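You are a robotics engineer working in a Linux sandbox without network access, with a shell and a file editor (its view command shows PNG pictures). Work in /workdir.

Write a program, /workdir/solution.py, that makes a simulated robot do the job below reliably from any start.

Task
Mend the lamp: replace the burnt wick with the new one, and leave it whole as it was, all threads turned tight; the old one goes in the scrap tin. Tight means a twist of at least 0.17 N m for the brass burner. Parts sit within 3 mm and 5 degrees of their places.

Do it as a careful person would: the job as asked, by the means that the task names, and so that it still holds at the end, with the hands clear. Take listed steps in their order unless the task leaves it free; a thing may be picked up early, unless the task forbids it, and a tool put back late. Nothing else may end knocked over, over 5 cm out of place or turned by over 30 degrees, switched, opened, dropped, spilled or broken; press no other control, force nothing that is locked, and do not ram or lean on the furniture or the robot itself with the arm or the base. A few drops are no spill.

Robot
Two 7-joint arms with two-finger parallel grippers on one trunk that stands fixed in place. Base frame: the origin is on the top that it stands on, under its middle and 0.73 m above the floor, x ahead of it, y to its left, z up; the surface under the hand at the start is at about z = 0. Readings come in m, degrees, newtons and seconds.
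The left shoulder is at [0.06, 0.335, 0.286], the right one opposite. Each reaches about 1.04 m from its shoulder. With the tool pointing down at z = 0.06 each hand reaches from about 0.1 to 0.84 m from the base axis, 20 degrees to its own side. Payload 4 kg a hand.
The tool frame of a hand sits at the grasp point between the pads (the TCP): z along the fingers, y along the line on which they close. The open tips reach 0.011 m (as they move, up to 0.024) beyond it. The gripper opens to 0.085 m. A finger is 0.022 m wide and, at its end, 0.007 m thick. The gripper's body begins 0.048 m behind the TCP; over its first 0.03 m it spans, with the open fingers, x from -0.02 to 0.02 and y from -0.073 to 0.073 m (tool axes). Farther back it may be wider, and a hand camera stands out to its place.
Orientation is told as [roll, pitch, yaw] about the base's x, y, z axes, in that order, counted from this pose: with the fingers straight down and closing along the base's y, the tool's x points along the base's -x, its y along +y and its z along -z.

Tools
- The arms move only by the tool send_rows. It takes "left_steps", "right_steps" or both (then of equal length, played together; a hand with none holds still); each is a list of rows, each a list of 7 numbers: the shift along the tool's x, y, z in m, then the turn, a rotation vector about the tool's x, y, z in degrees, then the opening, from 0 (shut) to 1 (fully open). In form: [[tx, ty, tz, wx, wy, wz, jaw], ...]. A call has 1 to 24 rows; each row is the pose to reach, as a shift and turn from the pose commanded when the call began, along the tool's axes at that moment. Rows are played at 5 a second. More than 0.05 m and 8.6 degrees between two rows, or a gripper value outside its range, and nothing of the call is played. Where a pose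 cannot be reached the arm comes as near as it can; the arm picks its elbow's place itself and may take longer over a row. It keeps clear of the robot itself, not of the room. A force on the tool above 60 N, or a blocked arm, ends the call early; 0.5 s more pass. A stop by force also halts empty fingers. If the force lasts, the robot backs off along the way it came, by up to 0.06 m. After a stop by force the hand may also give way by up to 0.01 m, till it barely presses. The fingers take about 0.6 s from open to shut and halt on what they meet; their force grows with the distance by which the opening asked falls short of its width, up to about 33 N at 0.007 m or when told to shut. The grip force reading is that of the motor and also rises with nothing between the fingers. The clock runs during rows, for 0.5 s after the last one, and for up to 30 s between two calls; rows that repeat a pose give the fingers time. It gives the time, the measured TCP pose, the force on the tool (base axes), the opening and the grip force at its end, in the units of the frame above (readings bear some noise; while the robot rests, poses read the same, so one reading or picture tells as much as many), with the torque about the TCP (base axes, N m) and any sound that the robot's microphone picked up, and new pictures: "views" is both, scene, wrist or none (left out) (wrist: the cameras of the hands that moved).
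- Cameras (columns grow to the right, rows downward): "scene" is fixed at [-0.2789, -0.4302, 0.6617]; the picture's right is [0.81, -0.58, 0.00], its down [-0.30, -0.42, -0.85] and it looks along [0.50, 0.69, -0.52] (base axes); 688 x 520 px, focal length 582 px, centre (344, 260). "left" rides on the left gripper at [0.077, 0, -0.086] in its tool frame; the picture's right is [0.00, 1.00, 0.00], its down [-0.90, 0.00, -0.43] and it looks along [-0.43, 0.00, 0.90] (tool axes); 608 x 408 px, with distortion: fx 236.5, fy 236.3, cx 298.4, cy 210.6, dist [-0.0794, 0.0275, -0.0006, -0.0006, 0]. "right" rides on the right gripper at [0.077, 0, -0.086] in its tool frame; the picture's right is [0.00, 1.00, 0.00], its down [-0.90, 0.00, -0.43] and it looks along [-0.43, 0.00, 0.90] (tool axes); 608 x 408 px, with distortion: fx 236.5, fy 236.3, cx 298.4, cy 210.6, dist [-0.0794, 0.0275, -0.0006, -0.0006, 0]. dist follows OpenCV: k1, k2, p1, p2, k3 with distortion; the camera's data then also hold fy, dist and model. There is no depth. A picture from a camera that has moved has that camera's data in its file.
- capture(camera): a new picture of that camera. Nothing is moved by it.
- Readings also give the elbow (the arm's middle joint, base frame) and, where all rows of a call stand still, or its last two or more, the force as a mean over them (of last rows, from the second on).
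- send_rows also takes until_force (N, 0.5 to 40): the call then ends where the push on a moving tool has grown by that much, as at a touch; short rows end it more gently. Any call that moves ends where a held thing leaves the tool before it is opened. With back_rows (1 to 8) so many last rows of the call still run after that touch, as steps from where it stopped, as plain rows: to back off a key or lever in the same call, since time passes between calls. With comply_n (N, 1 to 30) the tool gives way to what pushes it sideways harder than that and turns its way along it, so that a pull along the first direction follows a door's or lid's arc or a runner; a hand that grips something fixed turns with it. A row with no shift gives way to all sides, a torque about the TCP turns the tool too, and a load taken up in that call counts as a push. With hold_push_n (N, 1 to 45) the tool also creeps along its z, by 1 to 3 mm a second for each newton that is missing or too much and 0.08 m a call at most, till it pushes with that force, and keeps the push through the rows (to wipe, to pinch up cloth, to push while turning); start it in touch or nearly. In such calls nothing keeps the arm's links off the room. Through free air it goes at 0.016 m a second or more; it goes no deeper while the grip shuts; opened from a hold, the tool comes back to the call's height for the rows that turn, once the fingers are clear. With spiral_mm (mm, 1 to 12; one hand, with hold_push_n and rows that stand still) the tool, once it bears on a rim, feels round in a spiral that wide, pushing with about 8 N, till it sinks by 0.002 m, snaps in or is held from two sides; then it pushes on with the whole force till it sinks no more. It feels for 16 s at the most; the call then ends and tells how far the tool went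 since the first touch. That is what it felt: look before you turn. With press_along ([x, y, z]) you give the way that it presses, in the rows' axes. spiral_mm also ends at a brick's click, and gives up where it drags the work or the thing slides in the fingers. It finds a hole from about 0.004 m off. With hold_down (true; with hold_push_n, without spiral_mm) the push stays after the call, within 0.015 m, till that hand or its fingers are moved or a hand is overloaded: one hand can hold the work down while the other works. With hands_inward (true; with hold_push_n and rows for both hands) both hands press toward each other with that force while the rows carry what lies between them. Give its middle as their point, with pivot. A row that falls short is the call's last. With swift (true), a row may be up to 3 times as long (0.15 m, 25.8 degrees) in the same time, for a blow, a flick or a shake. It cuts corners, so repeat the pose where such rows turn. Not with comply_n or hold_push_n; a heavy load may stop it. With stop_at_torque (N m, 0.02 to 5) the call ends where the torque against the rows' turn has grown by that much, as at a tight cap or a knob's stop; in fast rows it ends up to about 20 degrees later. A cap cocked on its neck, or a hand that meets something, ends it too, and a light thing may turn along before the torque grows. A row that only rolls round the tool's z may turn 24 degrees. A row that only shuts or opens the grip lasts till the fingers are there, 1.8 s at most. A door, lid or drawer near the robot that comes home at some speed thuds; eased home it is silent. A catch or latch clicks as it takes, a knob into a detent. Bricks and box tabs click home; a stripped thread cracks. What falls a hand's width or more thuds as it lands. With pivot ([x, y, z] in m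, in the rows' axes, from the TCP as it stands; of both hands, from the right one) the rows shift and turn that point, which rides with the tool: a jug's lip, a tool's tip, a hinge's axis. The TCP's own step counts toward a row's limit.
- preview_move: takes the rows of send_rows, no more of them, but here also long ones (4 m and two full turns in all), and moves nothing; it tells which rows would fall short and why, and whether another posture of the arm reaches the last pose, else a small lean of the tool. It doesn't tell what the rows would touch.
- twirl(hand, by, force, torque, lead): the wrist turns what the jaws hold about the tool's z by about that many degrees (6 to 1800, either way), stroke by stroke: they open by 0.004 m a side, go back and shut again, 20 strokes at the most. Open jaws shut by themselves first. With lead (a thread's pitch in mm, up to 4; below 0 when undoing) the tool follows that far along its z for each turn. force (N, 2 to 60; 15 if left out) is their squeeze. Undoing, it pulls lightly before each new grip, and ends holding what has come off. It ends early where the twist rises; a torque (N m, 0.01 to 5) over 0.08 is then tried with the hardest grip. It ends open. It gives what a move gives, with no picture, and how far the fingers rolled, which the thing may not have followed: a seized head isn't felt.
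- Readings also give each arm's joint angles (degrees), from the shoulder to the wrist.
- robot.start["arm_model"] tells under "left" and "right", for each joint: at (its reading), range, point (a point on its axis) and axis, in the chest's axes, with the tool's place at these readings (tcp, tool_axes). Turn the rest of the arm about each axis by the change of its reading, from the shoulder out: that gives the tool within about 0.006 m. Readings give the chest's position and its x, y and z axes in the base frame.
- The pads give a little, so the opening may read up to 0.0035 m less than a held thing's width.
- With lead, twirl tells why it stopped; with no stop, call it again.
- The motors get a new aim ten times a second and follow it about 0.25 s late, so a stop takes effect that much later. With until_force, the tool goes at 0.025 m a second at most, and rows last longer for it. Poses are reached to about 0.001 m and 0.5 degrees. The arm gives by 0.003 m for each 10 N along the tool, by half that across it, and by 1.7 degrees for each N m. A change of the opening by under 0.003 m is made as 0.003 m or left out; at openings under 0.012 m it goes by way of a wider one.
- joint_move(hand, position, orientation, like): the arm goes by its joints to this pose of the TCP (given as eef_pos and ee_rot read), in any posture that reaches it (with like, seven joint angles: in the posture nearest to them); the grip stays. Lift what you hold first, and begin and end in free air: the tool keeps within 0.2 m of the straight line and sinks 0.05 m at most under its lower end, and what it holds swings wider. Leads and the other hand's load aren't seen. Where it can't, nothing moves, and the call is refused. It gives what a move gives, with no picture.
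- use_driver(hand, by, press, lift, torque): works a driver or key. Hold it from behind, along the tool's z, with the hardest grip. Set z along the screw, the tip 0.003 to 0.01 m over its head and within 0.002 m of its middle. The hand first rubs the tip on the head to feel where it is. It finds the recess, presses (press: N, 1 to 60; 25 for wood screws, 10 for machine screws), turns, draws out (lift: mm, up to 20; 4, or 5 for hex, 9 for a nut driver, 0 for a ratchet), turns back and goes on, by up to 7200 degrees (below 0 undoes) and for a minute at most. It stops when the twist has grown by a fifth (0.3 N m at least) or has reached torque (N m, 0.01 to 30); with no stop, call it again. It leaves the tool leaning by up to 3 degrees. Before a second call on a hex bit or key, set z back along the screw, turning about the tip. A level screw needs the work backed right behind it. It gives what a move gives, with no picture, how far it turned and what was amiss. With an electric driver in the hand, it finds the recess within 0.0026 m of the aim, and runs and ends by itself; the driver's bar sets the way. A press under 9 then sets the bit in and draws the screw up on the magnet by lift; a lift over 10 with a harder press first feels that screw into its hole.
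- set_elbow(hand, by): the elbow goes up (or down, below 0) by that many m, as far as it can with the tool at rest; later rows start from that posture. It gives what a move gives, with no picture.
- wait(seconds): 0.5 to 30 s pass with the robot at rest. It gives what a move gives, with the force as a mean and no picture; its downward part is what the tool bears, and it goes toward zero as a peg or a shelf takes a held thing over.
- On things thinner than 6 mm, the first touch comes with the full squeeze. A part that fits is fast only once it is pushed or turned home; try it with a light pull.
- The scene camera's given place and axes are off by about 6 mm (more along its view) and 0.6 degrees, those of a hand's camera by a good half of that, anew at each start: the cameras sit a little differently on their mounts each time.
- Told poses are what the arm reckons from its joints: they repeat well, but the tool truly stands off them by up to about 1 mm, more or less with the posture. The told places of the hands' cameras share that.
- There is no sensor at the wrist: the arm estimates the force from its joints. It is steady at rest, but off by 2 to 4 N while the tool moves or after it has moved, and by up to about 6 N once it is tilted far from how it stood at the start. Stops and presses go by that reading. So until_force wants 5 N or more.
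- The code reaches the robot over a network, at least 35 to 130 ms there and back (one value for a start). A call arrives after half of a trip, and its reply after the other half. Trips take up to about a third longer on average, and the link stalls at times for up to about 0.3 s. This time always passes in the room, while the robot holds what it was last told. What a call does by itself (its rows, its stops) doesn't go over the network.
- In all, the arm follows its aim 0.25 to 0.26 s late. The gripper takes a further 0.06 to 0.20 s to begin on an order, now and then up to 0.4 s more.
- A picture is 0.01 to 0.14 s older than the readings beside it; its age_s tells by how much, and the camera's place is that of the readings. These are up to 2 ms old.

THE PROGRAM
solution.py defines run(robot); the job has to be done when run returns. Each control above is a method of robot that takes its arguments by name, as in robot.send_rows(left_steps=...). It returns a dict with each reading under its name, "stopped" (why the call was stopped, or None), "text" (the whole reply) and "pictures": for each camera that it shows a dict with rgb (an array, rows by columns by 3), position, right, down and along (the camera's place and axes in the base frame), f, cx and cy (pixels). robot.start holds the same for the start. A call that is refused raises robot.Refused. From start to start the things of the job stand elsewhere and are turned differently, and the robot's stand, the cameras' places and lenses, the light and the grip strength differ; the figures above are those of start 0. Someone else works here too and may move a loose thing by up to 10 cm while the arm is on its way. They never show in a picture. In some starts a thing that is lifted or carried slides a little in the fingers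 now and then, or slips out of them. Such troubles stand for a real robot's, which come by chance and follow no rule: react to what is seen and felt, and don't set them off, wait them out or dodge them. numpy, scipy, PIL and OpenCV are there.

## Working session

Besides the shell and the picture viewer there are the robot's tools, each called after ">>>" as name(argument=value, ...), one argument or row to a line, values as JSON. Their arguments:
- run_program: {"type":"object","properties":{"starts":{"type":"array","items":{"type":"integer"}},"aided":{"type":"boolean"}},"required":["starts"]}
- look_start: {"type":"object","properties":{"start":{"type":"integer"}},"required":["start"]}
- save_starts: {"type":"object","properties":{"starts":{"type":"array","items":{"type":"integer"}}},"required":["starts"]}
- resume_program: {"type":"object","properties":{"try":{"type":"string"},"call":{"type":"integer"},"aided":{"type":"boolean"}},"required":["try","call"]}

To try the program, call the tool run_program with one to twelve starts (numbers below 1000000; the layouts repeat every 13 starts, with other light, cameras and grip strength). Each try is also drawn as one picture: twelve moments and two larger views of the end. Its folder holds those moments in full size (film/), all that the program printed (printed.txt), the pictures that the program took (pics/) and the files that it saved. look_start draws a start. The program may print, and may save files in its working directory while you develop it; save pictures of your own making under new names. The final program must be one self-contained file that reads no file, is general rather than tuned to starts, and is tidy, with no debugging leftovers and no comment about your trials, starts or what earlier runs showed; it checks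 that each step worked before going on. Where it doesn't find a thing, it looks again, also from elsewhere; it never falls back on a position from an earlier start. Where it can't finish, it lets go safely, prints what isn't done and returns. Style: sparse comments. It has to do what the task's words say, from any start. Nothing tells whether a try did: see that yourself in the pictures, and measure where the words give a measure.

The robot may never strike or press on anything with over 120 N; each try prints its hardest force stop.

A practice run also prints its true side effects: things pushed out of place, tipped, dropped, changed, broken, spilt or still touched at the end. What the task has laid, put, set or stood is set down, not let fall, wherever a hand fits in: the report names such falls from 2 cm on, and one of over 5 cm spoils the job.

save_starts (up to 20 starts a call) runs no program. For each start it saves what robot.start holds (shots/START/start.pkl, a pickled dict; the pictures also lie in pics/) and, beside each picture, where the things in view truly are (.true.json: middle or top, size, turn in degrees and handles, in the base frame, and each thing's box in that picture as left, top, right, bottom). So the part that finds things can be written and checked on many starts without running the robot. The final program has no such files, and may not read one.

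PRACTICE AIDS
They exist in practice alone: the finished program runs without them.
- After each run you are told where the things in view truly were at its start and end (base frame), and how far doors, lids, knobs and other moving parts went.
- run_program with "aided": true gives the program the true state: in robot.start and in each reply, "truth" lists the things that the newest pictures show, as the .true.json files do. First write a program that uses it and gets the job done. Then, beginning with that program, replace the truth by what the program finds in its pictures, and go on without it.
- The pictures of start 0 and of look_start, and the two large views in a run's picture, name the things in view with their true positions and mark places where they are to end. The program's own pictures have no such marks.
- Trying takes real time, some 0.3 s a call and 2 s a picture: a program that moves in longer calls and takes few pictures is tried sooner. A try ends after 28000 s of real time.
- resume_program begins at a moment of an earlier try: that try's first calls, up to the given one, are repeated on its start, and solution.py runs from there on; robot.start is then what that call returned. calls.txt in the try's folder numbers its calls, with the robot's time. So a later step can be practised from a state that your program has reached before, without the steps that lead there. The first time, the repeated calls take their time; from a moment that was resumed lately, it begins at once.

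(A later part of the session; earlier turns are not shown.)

```bash
cd /workdir && sed -n 1,290p src/h_job*
```

```text
# ---------------------------------------------------------------- the job

LOOKOUTS = ((((0.22, 0.16, 0.42), 0), ((0.19, 0.14, 0.42), 90), ((0.28, 0.10, 0.42), 150)),
            (((0.33, 0.03, 0.37), 40), ((0.17, -0.08, 0.37), -120), ((0.30, 0.28, 0.37), 110)))
PECKS = [[0 * X, *(turn(angle * Z) @ X * radius for angle in np.arange(count) * 4 * np.pi / count)]
         for radius, count in ((0.0005, 3), (0.0009, 5), (0.0015, 7))]
STROKE, GENTLE = 120, 0.0012


class Job:
    def __init__(self, robot):
        readings = dict(robot.start)
        self.hands = [Hand(robot, side, readings) for side in SIDES]
        self.first_views = [hand.look() for hand in self.hands]
        self.scene = Scene()
        self.hand = None
        self.held = None
        self.regrip = False
        self.failed_tools = []

    # ---- the course of the job

    def left_to_do(self):
        scene, tasks = self.scene, []
        if not scene.scrapped:
            tasks.append("old wick into the tin")
        tasks += [f"{part.name} onto the lamp" for part in MENDED if part not in scene.fitted or OLD_WICK in scene.fitted]
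        return tasks if scene.tight and BURNER in scene.fitted else [*tasks, "burner tight"]

    def next_carry(self):
        fitted = self.scene.fitted
        if OLD_WICK in fitted:
            part = self.held.shape if self.held else fitted[-1]
            return part, TIN if part is OLD_WICK else None
        if self.held:
            part = self.held.shape
        else:
            part = OLD_WICK if not self.scene.scrapped else MENDED[len(fitted)]
        if part is OLD_WICK:
            return part, TIN
        return part, LAMP if self.scene.scrapped and part is MENDED[len(fitted)] else None

    def step(self):
        scene = self.scene
        if scene.missing and not self.held:
            self.survey()
        elif scene.fitted == [OLD_WICK, BURNER] and not scene.loose:
            self.unscrew()
        elif scene.fitted == [NEW_WICK, BURNER] and not scene.tight:
            if not self.tighten():
                self.unscrew()
                self.pick(BURNER, LAMP)
        else:
            part, goal = self.next_carry()
            if not self.held:
                if goal is LAMP and not scene.body(part).stands:
                    self.regrip = True
                self.pick(part, None if self.regrip else goal)
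            self.place(None if self.regrip or scene.missing else goal)

    def work(self):
        self.draw_in()
        for _ in range(40):
            if not self.left_to_do():
                return
            try:
                self.step()
            except Trouble as trouble:
                print(f"Trying again: {trouble}")
                self.recover()
        raise GiveUp("too many attempts")

    def recover(self):
        hand = self.hand
        if self.held:
            hand.grip(0)
            if hand.gap > 0.012:
                self.regrip |= abs(hand.gap - self.held.shape.width) > 0.003
                return
            self.scene.lose(self.held.shape)
            self.held, self.regrip = None, False
        if hand:
            self.failed_tools.append(hand.tool)
            hand.grip(max(hand.gap + 0.015, 0.04))
            self.rise()

    def finish(self):
        """Sets down what is still held and takes the hands away."""
        if self.held:
            try:
                self.place(None)
            except (Trouble, GiveUp):
                self.hand.feel(self.hand.level(0.02))
                self.held = None
                self.recover()
        self.take_turn(None)

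    # ---- getting about

    def room(self, hand, without=None):
        other, = (other for other in self.hands if other is not hand)
        rods = [PEDESTALS[hand.side], PEDESTALS[other.side], *MAST, *other.parked_rods]
        return Room(self.scene.posts(without), rods, self.scene.ground)

    def draw_in(self):
        for hand in self.hands:
            shoulder = hand.arm.points[1]
            out = at_height(hand.position - shoulder, 0)
            hand.glide(at_height(shoulder + 0.3 * unit(out), max(hand.position[2], 0.42)))
        for hand in self.hands:
            hand.swing_to(PARKED, *hand.parking)

    def rise(self):
        hand = self.hand
        if hand.position[2] < TRAVEL - 0.01:
            hand.glide(at_height(hand.position, TRAVEL))

    def take_turn(self, hand):
        """One hand works at a time; the other is parked."""
        if self.hand and self.hand is not hand:
            self.rise()
            if not self.swing(PARKED[None], *self.hand.parking):
                raise GiveUp(f"the {self.hand.side} arm cannot get out of the way")
        self.hand = hand

    def swing(self, postures, position, tool):
        """Goes by the joints to the pose, directly or by way of one in front of the robot."""
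        hand, room = self.hand, self.room(self.hand)
        for direct in (True, False):
            if not direct:
                front = np.array([0.3, hand.arm.points[1][1] / 3, 0.42]), upright_tool(np.pi)
                between, _ = hand.arm.postures(front[0][None], front[1][None])
                hand.swing_to(between[np.argmin(np.abs(between[:, 2]))], *front)
            cost = swing_cost(hand.arm, room, hand.joints, postures)
            best = np.argmin(cost + 0.05 * np.abs(postures - hand.joints).max(1))
            if cost[best] < (0.6 if direct else 1.5) and hand.swing_to(postures[best], position, tool):
                return True
        return False

    def travel(self, hand, position, tool, postures=None):
        self.take_turn(hand)
        self.rise()
        if postures is None:
            postures, _ = hand.arm.postures(position[None], tool[None])
        return len(postures) > 0 and self.swing(postures, position, tool)

    def survey(self):
        scene = self.scene
        views, self.first_views = self.first_views, []
        if LAMP not in scene.missing:
            self.look_on_lamp()
        if OLD_WICK in scene.missing and TIN not in scene.missing:
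            self.hover_over(OLD_WICK, Body(OLD_WICK, at_height(scene.places[TIN].middle, TIN_FLOOR), Z), None, look_only=True)
            if scene.shows_in_tin(self.hand.look()):
                scene.scrap()
        for lookouts in LOOKOUTS:
            if not scene.missing:
                return
            for hand in sorted(self.hands, key=lambda hand: hand is not self.hand):
                side = np.sign(hand.arm.points[1][1])
                for position, yaw in lookouts:
                    if self.travel(hand, np.array(position) * (1, side, 1), upright_tool(np.radians(side * yaw))):
                        hand.grip(FULL_GAP)
                        views.append(hand.look())
            scene.take_in(views)
        if scene.missing:
            raise GiveUp("cannot find the " + " or the ".join(thing.name for thing in scene.missing))

    def look_on_lamp(self):
        """A part that has slipped may have dropped onto its seat."""
        scene = self.scene
        worn = [OLD_WICK, BURNER, CHIMNEY] if OLD_WICK in scene.fitted or OLD_WICK in scene.missing else MENDED
        for part in worn[len(scene.fitted):][:1]:
            if part in scene.missing:
                self.hover_over(part, scene.seat(part), None, look_only=True)
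                view = self.hand.look()
                scene.measure([view], LAMP)
                if scene.on_seat(view, part):
                    scene.forget(part)
                    scene.fitted.append(part)

    # ---- planning

    def ends(self, hand, body, goal):
        """Where the part may go, each with what speaks against it."""
        part = body.shape
        if goal is LAMP:
            return [(self.scene.seat(part), 0.0)]
        if goal is TIN:
            spots, axes = [(at_height(self.scene.places[TIN].middle, TIN_FLOOR), 0.0)], [Z if body.stands else body.axis]
        else:
            spots, axes = self.scene.free_spots(part, body.middle, hand.arm.points[1]), [Z] if body.stands else [Z, body.axis]
        return [(resting(part, spot, axis), against) for spot, against in spots for axis in axes]

    def routes(self, hand, body, q, tcps, tools, goal):
        """Carries from these grips: the grip's index, stops, tool axes and cost of each (inf where it cannot be done)."""
        ends = self.ends(hand, body, goal)
        if not ends:
            raise GiveUp("no free place on the table")
        from_lamp = apart(body.foot, self.scene.places[LAMP].foot) < 0.09 and body.foot[2] > 0.1
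        grip, end, stops, axes, against = carries(body, tcps, tools, [e for e, _ in ends], from_lamp, goal)
        against += np.array([cost for _, cost in ends])[end]
        room, part = self.room(hand, without=body.shape), body.shape
        foot = ((body.foot - tcps)[:, None] @ tools)[grip, 0]
        lift, q = route_cost(hand.arm, room, q[grip], stops[:, :2], axes[:, :2], part.width)
        cost, q = route_cost(hand.arm, room, q, stops[:, 1:7], axes[:, 1:7], part.width, (foot, part.radius))
        put, _ = route_cost(hand.arm, room, q, stops[:, 6:], axes[:, 6:], part.width + PLAY)
        return grip, stops, axes, np.where(np.max([lift, cost, put], 0) < BLOCKED, lift / 2 + cost + put + against, np.inf)

    def ways_to_hold(self, part, body, goal, pitches, carry, stroke=0):
        """(cost, hand, joints high above, stops, number of the grip) of the best ways to take the part, the best first."""
        ways = []
        tools, tcps, gaps, against = grips(part, body, pitches)
        for tool in self.failed_tools:
            against = against + ramp(np.linalg.norm(rotation_between(tool, tools), axis=1), 1.0, 0.3)
        stops = approach(body, tcps, tools)
        against = against + 1.0 * ~in_sight(body.top, stops[:, 1], tools) + 0.2 * ~in_sight(body.top, tcps, tools)
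        for hand in self.hands:
            high, index = hand.arm.postures(stops[:, 0], tools)
            if not len(high):
                continue
            axes, room = np.repeat(tools[index][:, None], 3, 1), self.room(hand, without=part)
            worst, low = route_cost(hand.arm, room, high, stops[index], axes, gaps[index] + PLAY)
            if stroke:
                turned = tools[index] @ turn(np.radians(stroke) * Z)
                twisting, _ = route_cost(hand.arm, room, low, stops[index][:, [2, 2]], np.stack([tools[index], turned], 1), part.width + PLAY)
                worst = np.maximum(worst, twisting)
            cost = worst + against[index] + 0.1 * np.abs(high[:, 2]) + 0.05 * np.abs(high[:, 6]) + 0.2 * (hand is not self.hand)
            order = [k for k in np.argsort(cost) if worst[k] < BLOCKED]
            _, firsts = np.unique(index[order], return_index=True)
            keep = np.array(order, int)[np.sort(firsts)][:24 if goal else 6 if body.stands else 12]
            if carry and len(keep):
                grip, _, _, costs = self.routes(hand, body, low[keep], tcps[index[keep]], tools[index[keep]], goal)
                cost[keep] += [costs[grip == k].min() for k in range(len(keep))]
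            ways += [(cost[k], hand, high[k], stops[index[k]], index[k]) for k in keep if np.isfinite(cost[k])]
        return sorted(ways, key=itemgetter(0))

    # ---- taking hold

    def hover_over(self, part, body, goal, stroke=0, look_only=False):
        """Brings a hand just above the part, looking on the way. Gives the number of the grip."""
        scene = self.scene
        carry = not (look_only or stroke)
        for pitches in ((0,), (0, 14, -14, 27, -27, 40, -40))[:2 if body.stands and not stroke else 1]:
            ways = self.ways_to_hold(part, body, goal, pitches, carry, stroke)
            if ways and ways[0][0] < CRAMPED:
                break
        if not ways and goal and carry:
            self.regrip = True
            ways = self.ways_to_hold(part, body, None, pitches, carry)
        tools, _, gaps, _ = grips(part, body, pitches)
        for cost, hand, q, stops, grip in ways[:8]:
            tool = tools[grip]
            if self.travel(hand, stops[0], tool, q[None]) and hand.can_follow(stops[1:], [tool, tool]):
                break
        else:
            raise GiveUp(f"no hand reaches the {part.name}")
        hand.grip(gaps[grip] + PLAY)
        view = hand.look()
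        if not look_only:
            scene.notice(view)
            scene.take_in([view])
        if cost < CRAMPED:
            hand.move(stops[1], tool)
        elif hand.feel(stops[1], tool, force=10):
            raise Trouble(f"something is in the way to the {part.name}")
        return grip

    def calibrate(self, thing):
        """Turns the hand about its axis to learn where its camera sits."""
        hand = self.hand
        position, tool, views = hand.position, hand.tool, [hand.look()]
        turned = tool @ turn(np.outer(np.radians([65, -65, 100, -100, 35, -35]), Z))
        cost, _ = route_cost(hand.arm, self.room(hand, without=thing), np.tile(hand.joints, (6, 1)),
                             np.tile(position, (6, 2, 1)), np.stack([tool + 0 * turned, turned], 1), hand.gap)
        for axes in turned[cost < 0.6][:2]:
            if in_sight(self.scene.places[thing].top, position, axes) and hand.can_follow([position], [axes]):
                hand.move(position, axes)
                views.append(hand.look())
                hand.move(position, tool)
        self.scene.measure(views, thing, calibrate=True)

    def grasp(self, part, goal=None, stroke=0):
        scene = self.scene
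        thing = LAMP if part in scene.fitted else part
        grip = self.hover_over(part, scene.body(part), goal, stroke)
        hand, tool = self.hand, self.hand.aim[1]
        if hand.mount.checks < 2 and scene.body(part).stands:
            self.calibrate(thing)
        for _ in range(3):
```

```bash
cd /workdir && sed -n 291,560p src/h_job*
```

```text
            view = hand.look()
            scene.measure([view], thing)
            body = scene.body(part)
            tools, tcps, _, _ = grips(part, body, (0,))
            tool, tcp = (tool, tcps[0]) if body.stands else (tools[grip], tcps[grip])
            hover = approach(body, tcp[None], tool[None])[0, 1]
            far = np.linalg.norm(hover - hand.position) > 0.005
            hand.move(hover, tool)
            if not far:
                break
        if hand.feel(tcp, tool, force=7):
            raise Trouble(f"the fingers did not get round the {part.name}")
        if body.stands and in_sight(body.top, tcp, tool):
            scene.measure([hand.look()], thing)
        if np.linalg.norm(scene.body(part).middle - body.middle) > 0.003:
            raise Trouble(f"the {part.name} is not between the fingers")
        body, position, tool = scene.body(part), hand.position, hand.tool
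        hand.grip(0)
        if not body.stands and hand.gap > 0.012:
            return self.as_gripped(body)
        if abs(hand.gap - part.width) > 0.002:
            if thing is LAMP and not scene.on_seat(view, part):
                scene.lose(part)
            raise Trouble(f"a bad grip on the {part.name}")
        return Body(part, (body.foot - position) @ tool * (X + Z), unit(Z @ tool * (X + Z)))

    def as_gripped(self, body):
        """A lying part in the tool's frame, once the fingers have lined it up across or along their way."""
        part, position, tool = body.shape, self.hand.position, self.hand.tool
        axis = body.axis @ tool
        endwise = abs(axis[1]) > 0.8
        hold = part.height / 2 if endwise else (position - body.foot) @ body.axis
        axis = unit(axis * (Y if endwise else X + Z))
        return Body(part, (body.point(hold) - position) @ tool * (X + Z) - hold * axis, axis)

    def pick(self, part, goal):
        scene = self.scene
        self.held = self.grasp(part, goal)
        hand, start = self.hand, self.hand.aim[0]
        if part not in scene.fitted:
            del scene.places[part]
            return
        scene.fitted.remove(part)
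        if hand.feel(start + 0.012 * Z, force=7) or scene.lamp_is_lifted(hand.look(), self.held_body()):
            hand.move(start, step=0.003)
            scene.fitted.append(part)
            self.held, scene.loose = None, scene.loose and part is not BURNER
            raise Trouble(f"the {part.name} does not come off")
        hand.move(hand.level(start[2] + 0.045), step=0.005)

    def take_anew(self, tool):
        """Goes back for the next stroke, to where the burner has got to. Gives how high it stands on its thread."""
        hand, scene = self.hand, self.scene
        hand.glide(hand.aim[0], tool)
        view = hand.look()
        scene.measure([view], LAMP)
        rise = scene.burner_rise(view)
        hand.move(scene.places[LAMP].point(BURNER.seat + BURNER.hold + rise))
        hand.grip(0)
        if abs(hand.gap - BURNER.width) > 0.003:
            raise Trouble("a bad grip on the burner")
        return rise

    def unscrew(self):
        """Each stroke bears down a little, so that the lamp does not turn along."""
        self.grasp(BURNER, stroke=-STROKE)
        hand, tool, self.scene.tight = self.hand, self.hand.aim[1], False
        for count in range(12):
            rise = self.take_anew(tool) if count else 0.0
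            hand.roll(-STROKE, 0.001 if count else 0.0018)
            hand.grip(BURNER.width + PLAY)
            if count >= 6 and rise > 0.0023:
                break
        self.scene.loose = True

    def tighten(self):
        """Gives whether the burner went home. The twist is read as what the wrist loses when the fingers open."""
        self.grasp(BURNER, stroke=STROKE)
        hand, tool, self.scene.loose = self.hand, self.hand.aim[1], False
        lowest, twist = THREAD_RISE, 0.0
        for count in range(14):
            if count:
                lowest = min(lowest, self.take_anew(tool))
            firm = twist > 0.2
            if firm or hand.roll(STROKE - 10, 0.0017, per_row=6 if lowest > 0.001 else 4.8, stop_at_torque=0.3):
                hand.roll(8, 0.0017 if firm else 0.001, per_row=2)
            twist = hand.read("moment")[2]
            hand.grip(BURNER.width + PLAY)
            twist -= hand.read("moment")[2]
            if twist > (0.2 if firm else 0.3):
                self.scene.tight = lowest < 0.0013
                break
        return self.scene.tight

    # ---- carrying and letting go

    def held_body(self):
        position, tool = self.hand.position, self.hand.tool
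        return Body(self.held.shape, position + tool @ self.held.foot, tool @ self.held.axis)

    def check_hold(self):
        """Measures how the part sits in the fingers; one that is not made out is taken to hang from their tips."""
        hand, part, view = self.hand, self.held.shape, self.hand.look()
        if hand.gap < 0.012:
            raise Trouble(f"the {part.name} has slipped out")
        position, tool, body = hand.position, hand.tool, self.held_body()
        closing = tool[:, 1]
        if abs(closing @ body.axis) > 0.5:
            return view, body

        def best(tops, axes, aside, along, tilt):
            across = np.cross(closing, body.axis)
            freedoms = (shift(across, aside), shift(body.axis, along), swing(closing, tilt), shift(closing, 0.0003), swing(across, 0.003))
            reaches = (4, 3, 2, 2) if along < 0.001 else (8, 6, 4, 3, 2, 2)
            return max((fit([view], Body(part, top - part.height * axis, axis), freedoms, (), reaches)
                        for top in tops for axis in axes), key=itemgetter(1))

        steady, support = best([body.top], [body.axis], 0.001, 0.0003, 0.004)
        slides = np.linspace(-0.014, part.height - part.hold + 0.012, 9) - (body.top - position) @ body.axis
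        tops = body.top + np.outer([*slides, 0], body.axis)
        slid, share = best(tops, [body.axis], 0.0005, 0.004, 0.004)
        if max(support, share) < 0.55:
            loose, _ = best(tops, [body.axis], 0.01, 0.004, 0.04)
            swung, better = best([loose.top], turn(np.outer(np.linspace(-0.4, 0.4, 17), closing)) @ body.axis, 0.01, 0.004, 0.04)
            slid, share = (swung, better) if better > share + 0.1 else (slid, share)
        if share > max(support + 0.12, part.enough):
            steady = body = slid
        elif support < part.enough:
            steady = body = replace(body, foot=body.foot + slides[0] * body.axis)
        self.held = Body(part, (body.foot - position) @ tool, body.axis @ tool)
        self.regrip |= part is not OLD_WICK and (position - body.foot) @ body.axis > part.hold + 0.01
        return view, steady

    def place(self, goal):
        hand, scene = self.hand, self.scene
        body = self.held_body()
        part = body.shape
        _, stops, axes, cost = self.routes(hand, body, hand.joints[None], hand.position[None], hand.tool[None], goal)
        for best in np.argsort(cost)[:8]:
            if np.isfinite(cost[best]) and hand.can_follow(stops[best, 1:], axes[best, 1:]):
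                break
        else:
            if goal is None:
                raise GiveUp(f"nowhere to take the {part.name}")
            self.regrip = True
            raise Trouble(f"no way to the {goal.name}")
        stops, axes = stops[best], axes[best]
        sunk = 0 * Z
        for _ in range(3):
            hand.move(stops[1] + sunk, axes[1], 0.02)
            expected = self.held_body()
            view, body = self.check_hold()
            if body.foot[2] > expected.foot[2] - 0.004:
                break
            sunk = sunk + (expected.foot[2] - body.foot[2]) * Z
        if goal and self.regrip:
            raise Trouble(f"the {part.name} has slid in the fingers")
        if goal:
            scene.notice(view)
        for position, tool in zip(stops[2:6], axes[2:6]):
            hand.move(position + sunk, tool, 0.02)
        if goal is LAMP:
            self.fit_on(part)
        else:
            self.set_down(part, goal)
        self.regrip, self.failed_tools = False, []

    def right_held(self):
        """Measures the held part and turns it upright. Gives the picture and the part."""
        hand = self.hand
        for _ in range(3):
            view, body = self.check_hold()
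            if not body.stands or body.axis[2] > np.cos(0.012):
                break
            hand.move(hand.position, righting(body.axis) @ hand.tool)
        return view, body

    def set_down(self, part, goal):
        hand, scene = self.hand, self.scene
        view, body = self.right_held()
        target = at_height(body.middle, 0)
        if goal is TIN:
            scene.measure([view], TIN, others=[body])
            target = at_height(scene.places[TIN].middle, TIN_FLOOR)
        elif not scene.missing:
            scene.notice(view)
        tcp = hand.position + resting(part, target, body.axis).middle - body.middle
        hand.move(at_height(tcp, max(hand.position[2], tcp[2] + 0.03)), step=0.02)
        touched = hand.feel(tcp + 0.005 * Z) or hand.feel(at_height(tcp, max(tcp[2] - 0.055, 0.01)), step=GENTLE)
        if not touched or hand.position[2] > tcp[2] + 0.008:
            scene.bumps.append((*target[:2], 0.0, 0.0))
            hand.move(hand.position + 0.035 * Z, step=0.02)
            raise Trouble(f"the {part.name} did not come to rest")
        scene.places[part] = resting(part, at_height(self.held_body().middle, 0), body.axis)
        self.release(0.012)
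        view = hand.look()
        if goal is TIN and scene.shows_in_tin(view):
            scene.scrap()
        else:
            scene.measure([view], part)

    def release(self, play):
        hand, body = self.hand, self.held_body()
        self.held = None
        hand.grip(hand.gap + play)
        hand.glide(approach(body, hand.position[None], hand.tool[None])[0, 1], step=0.02)

    def fit_on(self, part):
        """Lowers the held part onto the lamp; where it meets a rim, it lifts and tries beside, then looks again."""
        hand, scene = self.hand, self.scene
        lookout = hand.aim[0]
        for pecks in PECKS:
            view, body = self.right_held()
            if self.regrip:
                raise Trouble(f"the {part.name} has slid in the fingers")
            scene.measure([view], LAMP, others=[body])
            seat, tool, start = scene.seat(part), hand.tool, hand.position
            wick = scene.on_seat(view, NEW_WICK) if part is BURNER else None
            entry = at_height(wick.top if wick else scene.places[LAMP].point(part.meets), part.meets) + start - body.foot
            home = seat.foot + start - body.foot
            way = (home - entry) / (entry[2] - home[2])
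            clear = start[2] + max(OVER_LAMP - 0.005 - body.foot[2], 0)
            hand.move(at_height(entry, clear), tool, 0.02)
            above = entry[2] + 0.004
            for peck in pecks:
                hand.feel(home + peck - way * (above - home[2]), tool)
                hand.feel(home + peck + way * 0.008, tool, step=GENTLE)
                if hand.position[2] < home[2] + 0.003:
                    return self.leave_on(part)
                above = hand.position[2] + 0.004
                hand.move(hand.level(above), step=0.005)
            hand.move(hand.level(clear), step=0.005)
            hand.move(at_height(lookout, clear), step=0.02)
        self.regrip = True
        raise Trouble(f"the {part.name} does not go on")

    def leave_on(self, part):
        scene = self.scene
        scene.fitted.append(part)
        self.release(PLAY)
        view = self.hand.look()
        scene.measure([view], LAMP)
        if not scene.on_seat(view, part):
            scene.lose(part)
            raise Trouble(f"the {part.name} is not seen on its seat")


def run(robot):
    job = Job(robot)
    try:
        job.work()
    except (GiveUp, Trouble, robot.Refused) as reason:
        print(f"Stopping: {reason}")
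    try:
        job.finish()
    except (GiveUp, Trouble, robot.Refused) as reason:
        print(f"The hands could not be put away: {reason}")
    left = job.left_to_do()
    print("Not done: " + ", ".join(left) if left else "The lamp is mended.")
```

>>> run_program(
  starts=[40,41,42,43,44,45,46,47,48,50,51,52],
  aided=true,
)

```text
start 40: the program ran to its end; ended at 1213 s after 622 calls; force stops 0; side effects: none; picture: runs/023_start40/film.png
truly, at the start (base frame, m): oil lamp base middle [0.245, 0.257, 0.081], turned -136.0 degrees; new wick middle [0.128, 0.081, 0.023], turned 145.0 degrees; glass chimney middle [0.245, 0.257, 0.203], turned -136.0 degrees; brass burner middle [0.245, 0.257, 0.135], turned -136.0 degrees; burnt wick middle [0.245, 0.257, 0.143], turned -136.0 degrees; paraffin scrap top [0.054, 0.191, 0.004], turned -69.0 degrees; lamp leaflet middle [0.342, 0.64, 0.133], turned -109.0 degrees
truly, at the end (base frame, m): oil lamp base middle [0.245, 0.255, 0.081], turned -143.0 degrees; new wick middle [0.245, 0.255, 0.143], turned 162.0 degrees; glass chimney middle [0.245, 0.254, 0.203], turned -1.0 degrees; brass burner middle [0.245, 0.255, 0.135], turned 113.0 degrees; burnt wick middle [0.044, 0.192, 0.017], turned -166.0 degrees; paraffin scrap top [0.051, 0.192, 0.004], turned -69.0 degrees
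test drop of the old wick from [0.208, 0.228, 0.187]
Trying again: dropped for the test
test drop of the old wick from [0.137, -0.018, 0.075]
Trying again: dropped for the test
test drop of the new wick from [0.161, 0.167, 0.187]
Trying again: dropped for the test
Trying again: the new wick has moved
The lamp is mended.
clock 1213 calls 622 cpu 169

start 41: the program ran to its end; ended at 946 s after 516 calls; force stops 0; side effects: none; picture: runs/023_start41/film.png
truly, at the start (base frame, m): oil lamp base middle [0.13, 0.139, 0.081], turned -127.0 degrees; new wick middle [0.169, -0.094, 0.023], turned -83.0 degrees; glass chimney middle [0.13, 0.139, 0.203], turned -127.0 degrees; brass burner middle [0.13, 0.139, 0.135], turned -127.0 degrees; burnt wick middle [0.13, 0.139, 0.143], turned -127.0 degrees; paraffin scrap top [0.135, -0.2, 0.004], turned -96.0 degrees; lamp leaflet middle [0.449, 0.289, 0.133], turned -105.0 degrees
truly, at the end (base frame, m): oil lamp base middle [0.129, 0.135, 0.081], turned -134.0 degrees; new wick middle [0.13, 0.135, 0.143], turned -174.0 degrees; glass chimney middle [0.086, 0.064, 0.02], turned -102.0 degrees; brass burner middle [0.129, 0.135, 0.135], turned 153.0 degrees; burnt wick middle [0.135, -0.2, 0.017], turned -11.0 degrees; paraffin scrap top [0.135, -0.2, 0.004], turned -96.0 degrees
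Trying again: stopped in row 6 (right hand): the held thing left the tool; the commanded pose is now the measured one
test drop of the burner from [0.128, 0.133, 0.187]
Trying again: dropped for the test
Trying again: the burner does not come off
test drop of the old wick from [0.13, -0.017, 0.187]
Trying again: dropped for the test
test drop of the chimney from [0.162, 0.074, 0.187]
Trying again: dropped for the test
Stopping: no hand reaches the chimney
Not done: chimney onto the lamp
clock 946 calls 516 cpu 87

start 42: the program ran to its end; ended at 852 s after 407 calls; force stops 0; side effects: paraffin scrap tipped; paraffin wick old on the floor; paraffin scrap was pushed out of place; paraffin scrap is still touched; paraffin scrap was dropped, not set down; picture: runs/023_start42/film.png
truly, at the start (base frame, m): oil lamp base middle [0.172, 0.213, 0.081], turned -99.0 degrees; new wick middle [0.137, 0.011, 0.023], turned -180.0 degrees; glass chimney middle [0.172, 0.213, 0.203], turned -99.0 degrees; brass burner middle [0.172, 0.213, 0.135], turned -99.0 degrees; burnt wick middle [0.172, 0.213, 0.143], turned -99.0 degrees; paraffin scrap top [0.135, -0.2, 0.004], turned -96.0 degrees; lamp leaflet middle [0.439, 0.427, 0.133], turned -95.0 degrees
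truly, at the end (base frame, m): oil lamp base middle [0.172, 0.213, 0.081], turned -99.0 degrees; new wick middle [0.137, 0.011, 0.023], turned -180.0 degrees; glass chimney middle [0.346, 0.12, 0.075], turned -99.0 degrees; brass burner middle [0.255, 0.0, 0.023], turned 23.0 degrees; paraffin scrap top [-0.006, 0.058, 0.054], turned -103.0 degrees
test drop of the old wick from [0.165, 0.133, 0.187]
Trying again: dropped for the test
Trying again: the old wick has moved
Trying again: the old wick has moved
Trying again: stopped in row 3 (left hand): the held thing left the tool; the commanded pose is now the measured one
Trying again: not where it was: tin
Stopping: cannot find the tin
Not done: new wick onto the lamp, burner onto the lamp, chimney onto the lamp, burner tight
clock 852 calls 407 cpu 92

start 43: the program ran to its end; ended at 2093 s after 975 calls; force stops 0; side effects: none; picture: runs/023_start43/film.png
truly, at the start (base frame, m): oil lamp base middle [0.151, 0.041, 0.081], turned 136.0 degrees; glass chimney middle [0.151, 0.041, 0.203], turned 136.0 degrees; brass burner middle [0.151, 0.041, 0.135], turned 136.0 degrees; burnt wick middle [0.151, 0.041, 0.143], turned 136.0 degrees; paraffin scrap top [0.226, 0.296, 0.004], turned -112.0 degrees
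truly, at the end (base frame, m): oil lamp base middle [0.151, 0.041, 0.081], turned 130.0 degrees; new wick middle [0.151, 0.041, 0.143], turned -174.0 degrees; glass chimney middle [0.24, -0.075, 0.075], turned 140.0 degrees; brass burner middle [0.151, 0.041, 0.135], turned 131.0 degrees; burnt wick middle [0.225, 0.292, 0.027], turned 96.0 degrees; paraffin scrap top [0.226, 0.296, 0.004], turned -112.0 degrees
test drop of the burner from [0.225, 0.151, 0.045]
Trying again: dropped for the test
Trying again: the burner has moved
Trying again: the burner has moved
Trying again: stopped in row 1 (right hand): the held thing left the tool; the commanded pose is now the measured one
Trying again: the burner did not come to rest
Trying again: the right hand fell short
Trying again: the right hand fell short
Trying again: the burner has moved
Trying again: the burner has moved
Trying again: the burner has moved
Trying again: the burner did not come to rest
Trying again: stopped in row 6 (right hand): the held thing left the tool; the commanded pose is now the measured one
Trying again: the burner has moved
Trying again: not where it was: chimney
Trying again: not where it was: chimney
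Trying again: not where it was: chimney
Stopping: too many attempts
Not done: chimney onto the lamp
clock 2093 calls 975 cpu 495

start 44: the program ran to its end; ended at 876 s after 474 calls; force stops 0; side effects: none; picture: runs/023_start44/film.png
truly, at the start (base frame, m): oil lamp base middle [0.176, 0.165, 0.081], turned -95.0 degrees; new wick middle [0.161, 0.056, 0.023], turned -25.0 degrees; glass chimney middle [0.176, 0.165, 0.203], turned -95.0 degrees; brass burner middle [0.176, 0.165, 0.135], turned -95.0 degrees; burnt wick middle [0.176, 0.165, 0.143], turned -95.0 degrees; lamp leaflet middle [0.41, 0.438, 0.133], turned -77.0 degrees
truly, at the end (base frame, m): oil lamp base middle [0.176, 0.165, 0.081], turned -99.0 degrees; new wick middle [0.176, 0.165, 0.143], turned 103.0 degrees; glass chimney middle [0.176, 0.164, 0.203], turned -99.0 degrees; brass burner middle [0.176, 0.165, 0.135], turned 29.0 degrees; burnt wick middle [0.134, -0.104, 0.027], turned -95.0 degrees
test drop of the chimney from [0.267, 0.116, 0.085]
Trying again: dropped for the test
test drop of the burner from [0.203, 0.016, 0.074]
Trying again: dropped for the test
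test drop of the new wick from [0.173, 0.091, 0.187]
Trying again: dropped for the test
The lamp is mended.
clock 876 calls 474 cpu 102

start 45: the program ran to its end; ended at 374 s after 196 calls; force stops 0; side effects: paraffin burner on the floor; picture: runs/023_start45/film.png
truly, at the start (base frame, m): oil lamp base middle [0.019, -0.15, 0.081], turned 45.0 degrees; new wick middle [0.147, -0.03, 0.023], turned -10.0 degrees; glass chimney middle [0.019, -0.15, 0.203], turned 45.0 degrees; brass burner middle [0.019, -0.15, 0.135], turned 45.0 degrees; burnt wick middle [0.019, -0.15, 0.143], turned 45.0 degrees; paraffin scrap top [0.015, 0.15, 0.004], turned 84.0 degrees
truly, at the end (base frame, m): oil lamp base middle [0.019, -0.15, 0.081], turned 45.0 degrees; new wick middle [0.147, -0.03, 0.023], turned -10.0 degrees; glass chimney middle [0.15, -0.211, 0.075], turned 85.0 degrees; brass burner middle [0.486, -0.114, -0.707], turned -50.0 degrees; burnt wick middle [0.019, -0.15, 0.143], turned 45.0 degrees; paraffin scrap top [0.015, 0.15, 0.004], turned 84.0 degrees
test drop of the burner from [0.109, -0.13, 0.187]
Trying again: dropped for the test
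Stopping: cannot find the burner
Not done: old wick into the tin, new wick onto the lamp, burner onto the lamp, chimney onto the lamp, burner tight
clock 374 calls 196 cpu 27

start 46: the program ran to its end; ended at 1173 s after 622 calls; force stops 0; side effects: none; picture: runs/023_start46/film.png
truly, at the start (base frame, m): oil lamp base middle [0.208, 0.181, 0.081], turned -126.0 degrees; new wick middle [0.016, 0.131, 0.023], turned -67.0 degrees; glass chimney middle [0.208, 0.181, 0.203], turned -126.0 degrees; brass burner middle [0.208, 0.181, 0.135], turned -126.0 degrees; burnt wick middle [0.208, 0.181, 0.143], turned -126.0 degrees; paraffin scrap top [0.135, -0.1, 0.004], turned -96.0 degrees; lamp leaflet middle [0.304, 0.513, 0.133], turned -76.0 degrees
truly, at the end (base frame, m): oil lamp base middle [0.207, 0.179, 0.081], turned -125.0 degrees; new wick middle [0.207, 0.179, 0.143], turned -67.0 degrees; glass chimney middle [0.207, 0.179, 0.203], turned -163.0 degrees; brass burner middle [0.207, 0.179, 0.135], turned 151.0 degrees; burnt wick middle [0.136, -0.121, 0.017], turned 89.0 degrees; paraffin scrap top [0.134, -0.1, 0.004], turned -96.0 degrees
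test drop of the chimney from [0.216, 0.118, 0.187]
Trying again: dropped for the test
Trying again: stopped in row 7 (right hand): the held thing left the tool; the commanded pose is now the measured one
Trying again: stopped in row 2 (right hand): the held thing left the tool; the commanded pose is now the measured one
Trying again: the burner does not come off
test drop of the burner from [0.345, 0.03, 0.035]
Trying again: dropped for the test
test drop of the old wick from [0.143, -0.063, 0.06]
Trying again: dropped for the test
Trying again: the chimney has moved
Trying again: the chimney is not to be seen
The lamp is mended.
clock 1173 calls 622 cpu 129

start 47: the program ran to its end; ended at 1073 s after 549 calls; force stops 0; side effects: none; picture: runs/023_start47/film.png
truly, at the start (base frame, m): oil lamp base middle [0.142, 0.189, 0.081], turned -93.0 degrees; new wick middle [0.084, 0.009, 0.023], turned 12.0 degrees; glass chimney middle [0.142, 0.189, 0.203], turned -93.0 degrees; brass burner middle [0.142, 0.189, 0.135], turned -93.0 degrees; burnt wick middle [0.142, 0.189, 0.143], turned -93.0 degrees; paraffin scrap top [0.135, -0.1, 0.004], turned -96.0 degrees; lamp leaflet middle [0.453, 0.419, 0.133], turned -105.0 degrees; scrap tin middle [0.135, -0.1, 0.013], turned -96.0 degrees
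truly, at the end (base frame, m): oil lamp base middle [0.142, 0.19, 0.081], turned -100.0 degrees; new wick middle [0.142, 0.19, 0.143], turned -67.0 degrees; glass chimney middle [0.142, 0.19, 0.203], turned -86.0 degrees; brass burner middle [0.142, 0.19, 0.135], turned 61.0 degrees; burnt wick middle [0.141, -0.125, 0.027], turned -15.0 degrees; paraffin scrap top [0.135, -0.1, 0.004], turned -96.0 degrees
test drop of the chimney from [0.271, 0.121, 0.035]
Trying again: dropped for the test
test drop of the old wick from [0.131, -0.142, 0.06]
Trying again: dropped for the test
test drop of the new wick from [0.158, 0.078, 0.187]
Trying again: dropped for the test
Trying again: the new wick is not to be seen
Trying again: the new wick is not to be seen
Trying again: the new wick has moved
The lamp is mended.
clock 1073 calls 549 cpu 147

start 48: the program ran to its end; ended at 569 s after 349 calls; force stops 0; side effects: none; picture: runs/023_start48/film.png
truly, at the start (base frame, m): oil lamp base middle [0.153, 0.079, 0.081], turned -129.0 degrees; new wick middle [0.048, -0.164, 0.023], turned -17.0 degrees; glass chimney middle [0.153, 0.079, 0.203], turned -129.0 degrees; brass burner middle [0.153, 0.079, 0.135], turned -129.0 degrees; burnt wick middle [0.153, 0.079, 0.143], turned -129.0 degrees; paraffin scrap top [0.178, -0.177, 0.004], turned -7.0 degrees; lamp leaflet middle [0.458, 0.258, 0.133], turned -84.0 degrees; scrap tin middle [0.178, -0.177, 0.013], turned -7.0 degrees
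truly, at the end (base frame, m): oil lamp base middle [0.153, 0.079, 0.081], turned -129.0 degrees; new wick middle [0.153, 0.08, 0.143], turned 68.0 degrees; glass chimney middle [0.153, 0.08, 0.203], turned -89.0 degrees; brass burner middle [0.153, 0.079, 0.135], turned 44.0 degrees; burnt wick middle [0.177, -0.177, 0.027], turned -130.0 degrees; paraffin scrap top [0.178, -0.177, 0.004], turned -6.0 degrees
Trying again: the new wick has moved
The lamp is mended.
clock 569 calls 349 cpu 44

start 50: the program ran to its end; ended at 601 s after 301 calls; force stops 0; side effects: paraffin scrap was pushed out of place; paraffin scrap was dropped, not set down; picture: runs/023_start50/film.png
truly, at the start (base frame, m): oil lamp base middle [0.135, 0.187, 0.081], turned -68.0 degrees; new wick middle [0.208, -0.036, 0.023], turned -48.0 degrees; glass chimney middle [0.135, 0.187, 0.203], turned -68.0 degrees; brass burner middle [0.135, 0.187, 0.135], turned -68.0 degrees; burnt wick middle [0.135, 0.187, 0.143], turned -68.0 degrees; lamp leaflet middle [0.379, 0.278, 0.133], turned -76.0 degrees
truly, at the end (base frame, m): oil lamp base middle [0.135, 0.187, 0.081], turned -68.0 degrees; new wick middle [0.208, -0.036, 0.023], turned -48.0 degrees; glass chimney middle [0.231, 0.058, 0.075], turned -64.0 degrees; brass burner middle [0.299, -0.106, 0.023], turned 54.0 degrees; burnt wick middle [0.322, -0.036, 0.013], turned -112.0 degrees; paraffin scrap top [0.252, 0.144, 0.004], turned 157.0 degrees
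test drop of the old wick from [0.135, 0.106, 0.187]
Trying again: dropped for the test
Trying again: not where it was: tin, chimney
Stopping: cannot find the tin
Not done: new wick onto the lamp, burner onto the lamp, chimney onto the lamp, burner tight
clock 600 calls 301 cpu 62

start 51: the program ran to its end; ended at 850 s after 476 calls; force stops 0; side effects: none; picture: runs/023_start51/film.png
truly, at the start (base frame, m): oil lamp base middle [0.141, 0.033, 0.081], turned -70.0 degrees; new wick middle [0.24, -0.162, 0.023], turned 161.0 degrees; glass chimney middle [0.141, 0.033, 0.203], turned -70.0 degrees; brass burner middle [0.141, 0.033, 0.135], turned -70.0 degrees; burnt wick middle [0.141, 0.033, 0.143], turned -70.0 degrees; paraffin scrap top [0.067, -0.148, 0.004], turned -2.0 degrees; lamp leaflet middle [0.462, 0.258, 0.133], turned -107.0 degrees
truly, at the end (base frame, m): oil lamp base middle [0.141, 0.033, 0.081], turned -71.0 degrees; new wick middle [0.141, 0.033, 0.143], turned 7.0 degrees; glass chimney middle [0.14, 0.034, 0.203], turned -129.0 degrees; brass burner middle [0.141, 0.033, 0.135], turned 90.0 degrees; burnt wick middle [0.066, -0.148, 0.027], turned -71.0 degrees; paraffin scrap top [0.067, -0.148, 0.004], turned -2.0 degrees
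test drop of the new wick from [0.225, -0.118, 0.075]
Trying again: dropped for the test
test drop of the chimney from [0.222, -0.006, 0.111]
Trying again: dropped for the test
The lamp is mended.
clock 850 calls 476 cpu 106

start 52: the program ran to its end; ended at 460 s after 250 calls; force stops 0; side effects: none; picture: runs/023_start52/film.png
truly, at the start (base frame, m): oil lamp base middle [0.122, 0.166, 0.081], turned -65.0 degrees; new wick middle [0.242, 0.047, 0.023], turned 43.0 degrees; glass chimney middle [0.122, 0.166, 0.203], turned -65.0 degrees; brass burner middle [0.122, 0.166, 0.135], turned -65.0 degrees; burnt wick middle [0.122, 0.166, 0.143], turned -65.0 degrees; paraffin scrap top [0.193, -0.07, 0.004], turned -56.0 degrees; lamp leaflet middle [0.454, 0.276, 0.133], turned -99.0 degrees
truly, at the end (base frame, m): oil lamp base middle [0.122, 0.166, 0.081], turned -65.0 degrees; new wick middle [0.123, 0.321, 0.012], turned 139.0 degrees; glass chimney middle [0.346, -0.03, 0.075], turned -25.0 degrees; brass burner middle [0.205, 0.087, 0.023], turned 114.0 degrees; burnt wick middle [0.193, -0.069, 0.027], turned -65.0 degrees; paraffin scrap top [0.193, -0.07, 0.004], turned -56.0 degrees
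test drop of the burner from [0.21, 0.093, 0.075]
Trying again: dropped for the test
test drop of the new wick from [0.181, 0.125, 0.187]
Trying again: dropped for the test
Stopping: no hand reaches the new wick
Not done: new wick onto the lamp, burner onto the lamp, chimney onto the lamp, burner tight
clock 460 calls 250 cpu 42
```

```bash
cd /workdir && cat dev/sec.py; python3 dev/sec.py 023_start50 'dropped for the test' 70 | cut -c1-220
```

```text
import sys,re
# python3 dev/sec.py RUN 'start regex' nlines [which]
L=[l.rstrip() for l in open(f'/workdir/runs/{sys.argv[1]}/trace.txt') if 'capture' not in l and not l.rstrip().endswith(' ok')]
idx=[i for i,l in enumerate(L) if re.search(sys.argv[2],l)]
if len(sys.argv)>4: idx=[idx[int(sys.argv[4])]]
n=int(sys.argv[3])
for i in idx:
    for l in (L[i:i+n] if n>0 else L[max(i+n,0):i+1]):
        l=re.sub(r' M \[[^\]]*\]','',l).replace('send_ ','').replace("{'until_force': ",'{').replace('0.','.').replace(', ',' ')
        l=re.sub(r'\((left|right) hand\): ','',l); print(re.sub(' +',' ',l)[:170])
    print('--')
!! Trouble dropped for the test
> recover t=312
 [183] 314s l n1 [.1349 .1065 .2232] [-.2 -14.0 155.2] F [-1.2 1.3 -.4] gap .0
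 [184] 315s l n1 [.1349 .1065 .2231] [-.2 -14.0 155.2] F [-1.1 1.3 -.4] gap .04
 [185] 316s l n4 [.1349 .107 .3603] [-.1 -13.8 155.2] F [-2.3 -1.3 -.2] gap .04
> survey t=316
> look_on_lamp t=316
> ways_to_hold old wick old wick@[.1354 .1868 .1199] ax[-.001 -.001 1.0] t=316
 ways [(.27 'r') (.3 'r') (.32 'r') (.34 'r') (.39 'r')] cpu .1
 [186] 320s joint l [.3197 .3657 .614] [-.2 25.0 -172.0] F [-.1 -2.8 -.6] gap .04
 [187] 323s joint r [.2995 -.1108 .4194] [.1 .0 179.9] F [1.6 .4 -.6] gap .0625
 [188] 326s joint r [.1351 .1873 .3597] [.2 -.1 -12.4] F [-.1 -1.4 -.9] gap .0625
 [190] 327s r n1 [.1357 .1869 .3599] [.3 -.1 -119.8] F [-.8 -.2 -1.0] gap .0405
 [192] 329s r n4 [.1355 .1872 .2064] [.3 -.1 -119.9] F [-.3 -1.4 -.4] gap .0405
 fit ['193_right'] lamp@[.1351 .1884 .0001] ax[.0 -.001 1.0] moved [-.1 1.5 .1] sup .83
> on_seat old wick t=329
 fit ['193_right'] old wick@[.1354 .1885 .12] ax[.001 -.0 1.0] moved [.2 .2 -.0] sup .21
 -> on_seat False
> ways_to_hold old wick old wick@[.135 -.2 .004] ax[.0 .0 1.0] t=329
 ways [(.76 'l') (1.06 'l') (1.14 'l') (1.4 'l') (1.5 'l')] cpu .2
 [194] 330s r n4 [.1351 .1868 .3601] [.2 .0 -119.8] F [.0 .4 1.3] gap .0405
 [195] 333s joint r [.3005 -.1121 .4205] [.1 -.1 179.9] F [-.5 2.1 .3] gap .0405
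 [196] 336s joint r [.3201 -.3649 .6142] [-.3 24.7 171.8] F [-1.0 .8 -.7] gap .0405
 [197] 339s joint l [.2995 .1111 .4197] [.0 .1 -179.8] F [-1.1 1.1 -1.0] gap .04
 [198] 346s joint l [.1346 -.2004 .3601] [-.2 -.1 -89.8] F [-1.6 -1.2 -1.0] gap .04
 [200] 346s l n1 [.135 -.2004 .36] [-.2 -.1 -89.8] F [-1.5 -1.0 -1.0] gap .04
 [202] 349s l n7 [.1351 -.2001 .0897] [-.2 -.1 -89.8] F [.0 .0 1.8] gap .04
> shows_in_tin t=349
 -> shows_in_tin False
 [204] 351s l n7 [.1348 -.2006 .3593] [.0 .1 -89.8] F [-2.7 .5 -.6] gap .04
 [205] 367s joint l [.2204 .1604 .4202] [.1 -.1 .2] F [-1.0 -.9 -1.2] gap .04
 [206] 369s l n1 [.2201 .1601 .4197] [.1 .0 .2] F [-1.8 -.9 .2] gap .0853
 [208] 373s joint l [.1898 .1399 .42] [.1 .0 9.2] F [-1.2 -.8 -.7] gap .0853
 [209] 374s l n1 [.1898 .1399 .4201] [.1 .0 9.2] F [-1.2 -.8 -.7] gap .0853
 [211] 378s joint l [.2803 .1 .4199] [-.1 -.2 149.9] F [-2.1 .5 1.8] gap .0853
 [212] 379s l n1 [.28 .1001 .4201] [.0 -.2 149.9] F [-1.7 .5 1.0] gap .0853
 [214] 383s joint l [.3199 .3653 .6138] [-.2 25.0 -172.0] F [-.1 -1.6 -1.6] gap .0853
 [215] 390s joint r [.2204 -.1601 .4199] [.1 -.2 .2] F [2.3 -1.6 .6] gap .0405
 [216] 391s r n1 [.2203 -.1602 .4199] [.1 -.2 .1] F [2.3 -1.5 .7] gap .0848
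 [218] 396s joint r [.1903 -.14 .4203] [.2 .0 -9.0] F [-.2 -1.6 .0] gap .0848
 [219] 397s r n1 [.1903 -.1401 .4203] [.2 .0 -89.9] F [-.2 -1.6 .1] gap .0848
 [221] 401s joint r [.2803 -.1001 .4203] [-.1 .0 -149.8] F [-.8 -.3 -.1] gap .0848
 [222] 401s r n1 [.2802 -.1001 .4203] [-.1 .0 -149.7] F [-.8 -.3 -.1] gap .0848
 find 6 old wick@[.1822 -.1271 .0] ax[.0 .0 1.0] score .34
 find 6 old wick@[.1897 -.1209 .013] ax[-1.0 .0 .0] score .42 lying
> pick old wick tin t=401
> grasp old wick tin t=401
> ways_to_hold old wick old wick@[.1897 -.1209 .013] ax[-1.0 .0 .0] tin t=401
 ways [(2.4 'l') (2.63 'l') (3.15 'l') (3.21 'r') (3.7 'l')] cpu 3.3
 [224] 416s joint r [.3205 -.3651 .6142] [-.1 25.1 171.8] F [-1.1 1.1 -1.9] gap .0848
 [225] 419s joint l [.2999 .1116 .4196] [.1 .1 -179.8] F [.7 .6 -.4] gap .0853
 [226] 423s joint l [.1668 -.1013 .36] [.1 2.0 9.1] F [-2.1 -.1 .6] gap .0853
 [228] 424s l n1 [.1669 -.1012 .3599] [.2 2.0 9.1] F [-2.1 -.1 .6] gap .0645
 [230] 430s l n24 {10} [.1666 -.1015 .2642] [.2 2.0 9.1] F [-3.3 -.8 1.3] gap .0645
 [231] 435s l n24 {10} [.1667 -.1015 .1701] [.2 2.0 9.1] F [-3.5 -2.1 .3] gap .0645
 [232] 441s l n24 {10} [.1667 -.1008 .0751] [.2 2.0 9.1] F [-2.7 -1.4 1.4] gap .0645
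 [233] 442s l n2 {10} [.1667 -.1012 .0668] [.2 2.0 9.1] F [-2.7 -.5 1.6] gap .0645
 -> refine old wick@[.1932 -.1236 .0125] ax[-.994 .11 .001] sup .87
 [235] 443s l n1 [.1729 -.1011 .067] [.0 2.0 83.7] F [-1.8 -.8 -1.1] gap .0645
 -> refine old wick@[.1937 -.1233 .0125] ax[-.994 .109 .001] sup .88
 [237] 444s l n1 [.1729 -.1012 .067] [.0 2.0 83.8] F [-1.8 -.6 -1.1] gap .0645
 [238] 447s l n11 {7} [.1711 -.1147 .0275] [.0 19.9 83.7] F [-2.7 -1.1 .9] gap .0645
 [239] 448s l n1 [.1714 -.1149 .0278] [.0 19.9 83.7] F [-2.6 -1.1 1.0] gap .0465
> place tin t=448
 [241] 450s l n2 [.1722 -.102 .0636] [.0 19.9 83.7] F [-3.7 -1.4 -1.9] gap .0465
 -> hold 242_left old wick@[.1944 -.1104 .0483] ax[-.994 .11 -.0] tcp at .023 best .88
 [243] 451s l n1 [.1651 -.1147 .0635] [.0 19.9 83.8] F [-1.9 1.4 -.7] gap .0465
 [244] 451s l n1 [.1564 -.1273 .0633] [.0 19.9 83.7] F [-1.9 -.5 .1] gap .0465
 [245] 452s l n2 [.1483 -.1401 .0888] [.0 19.9 83.7] F [-2.4 1.0 -1.8] gap .0465
 [246] 453s l n1 [.1405 -.1527 .0875] [.0 19.9 83.7] F [-2.7 .0 -.1] gap .0465
--
```

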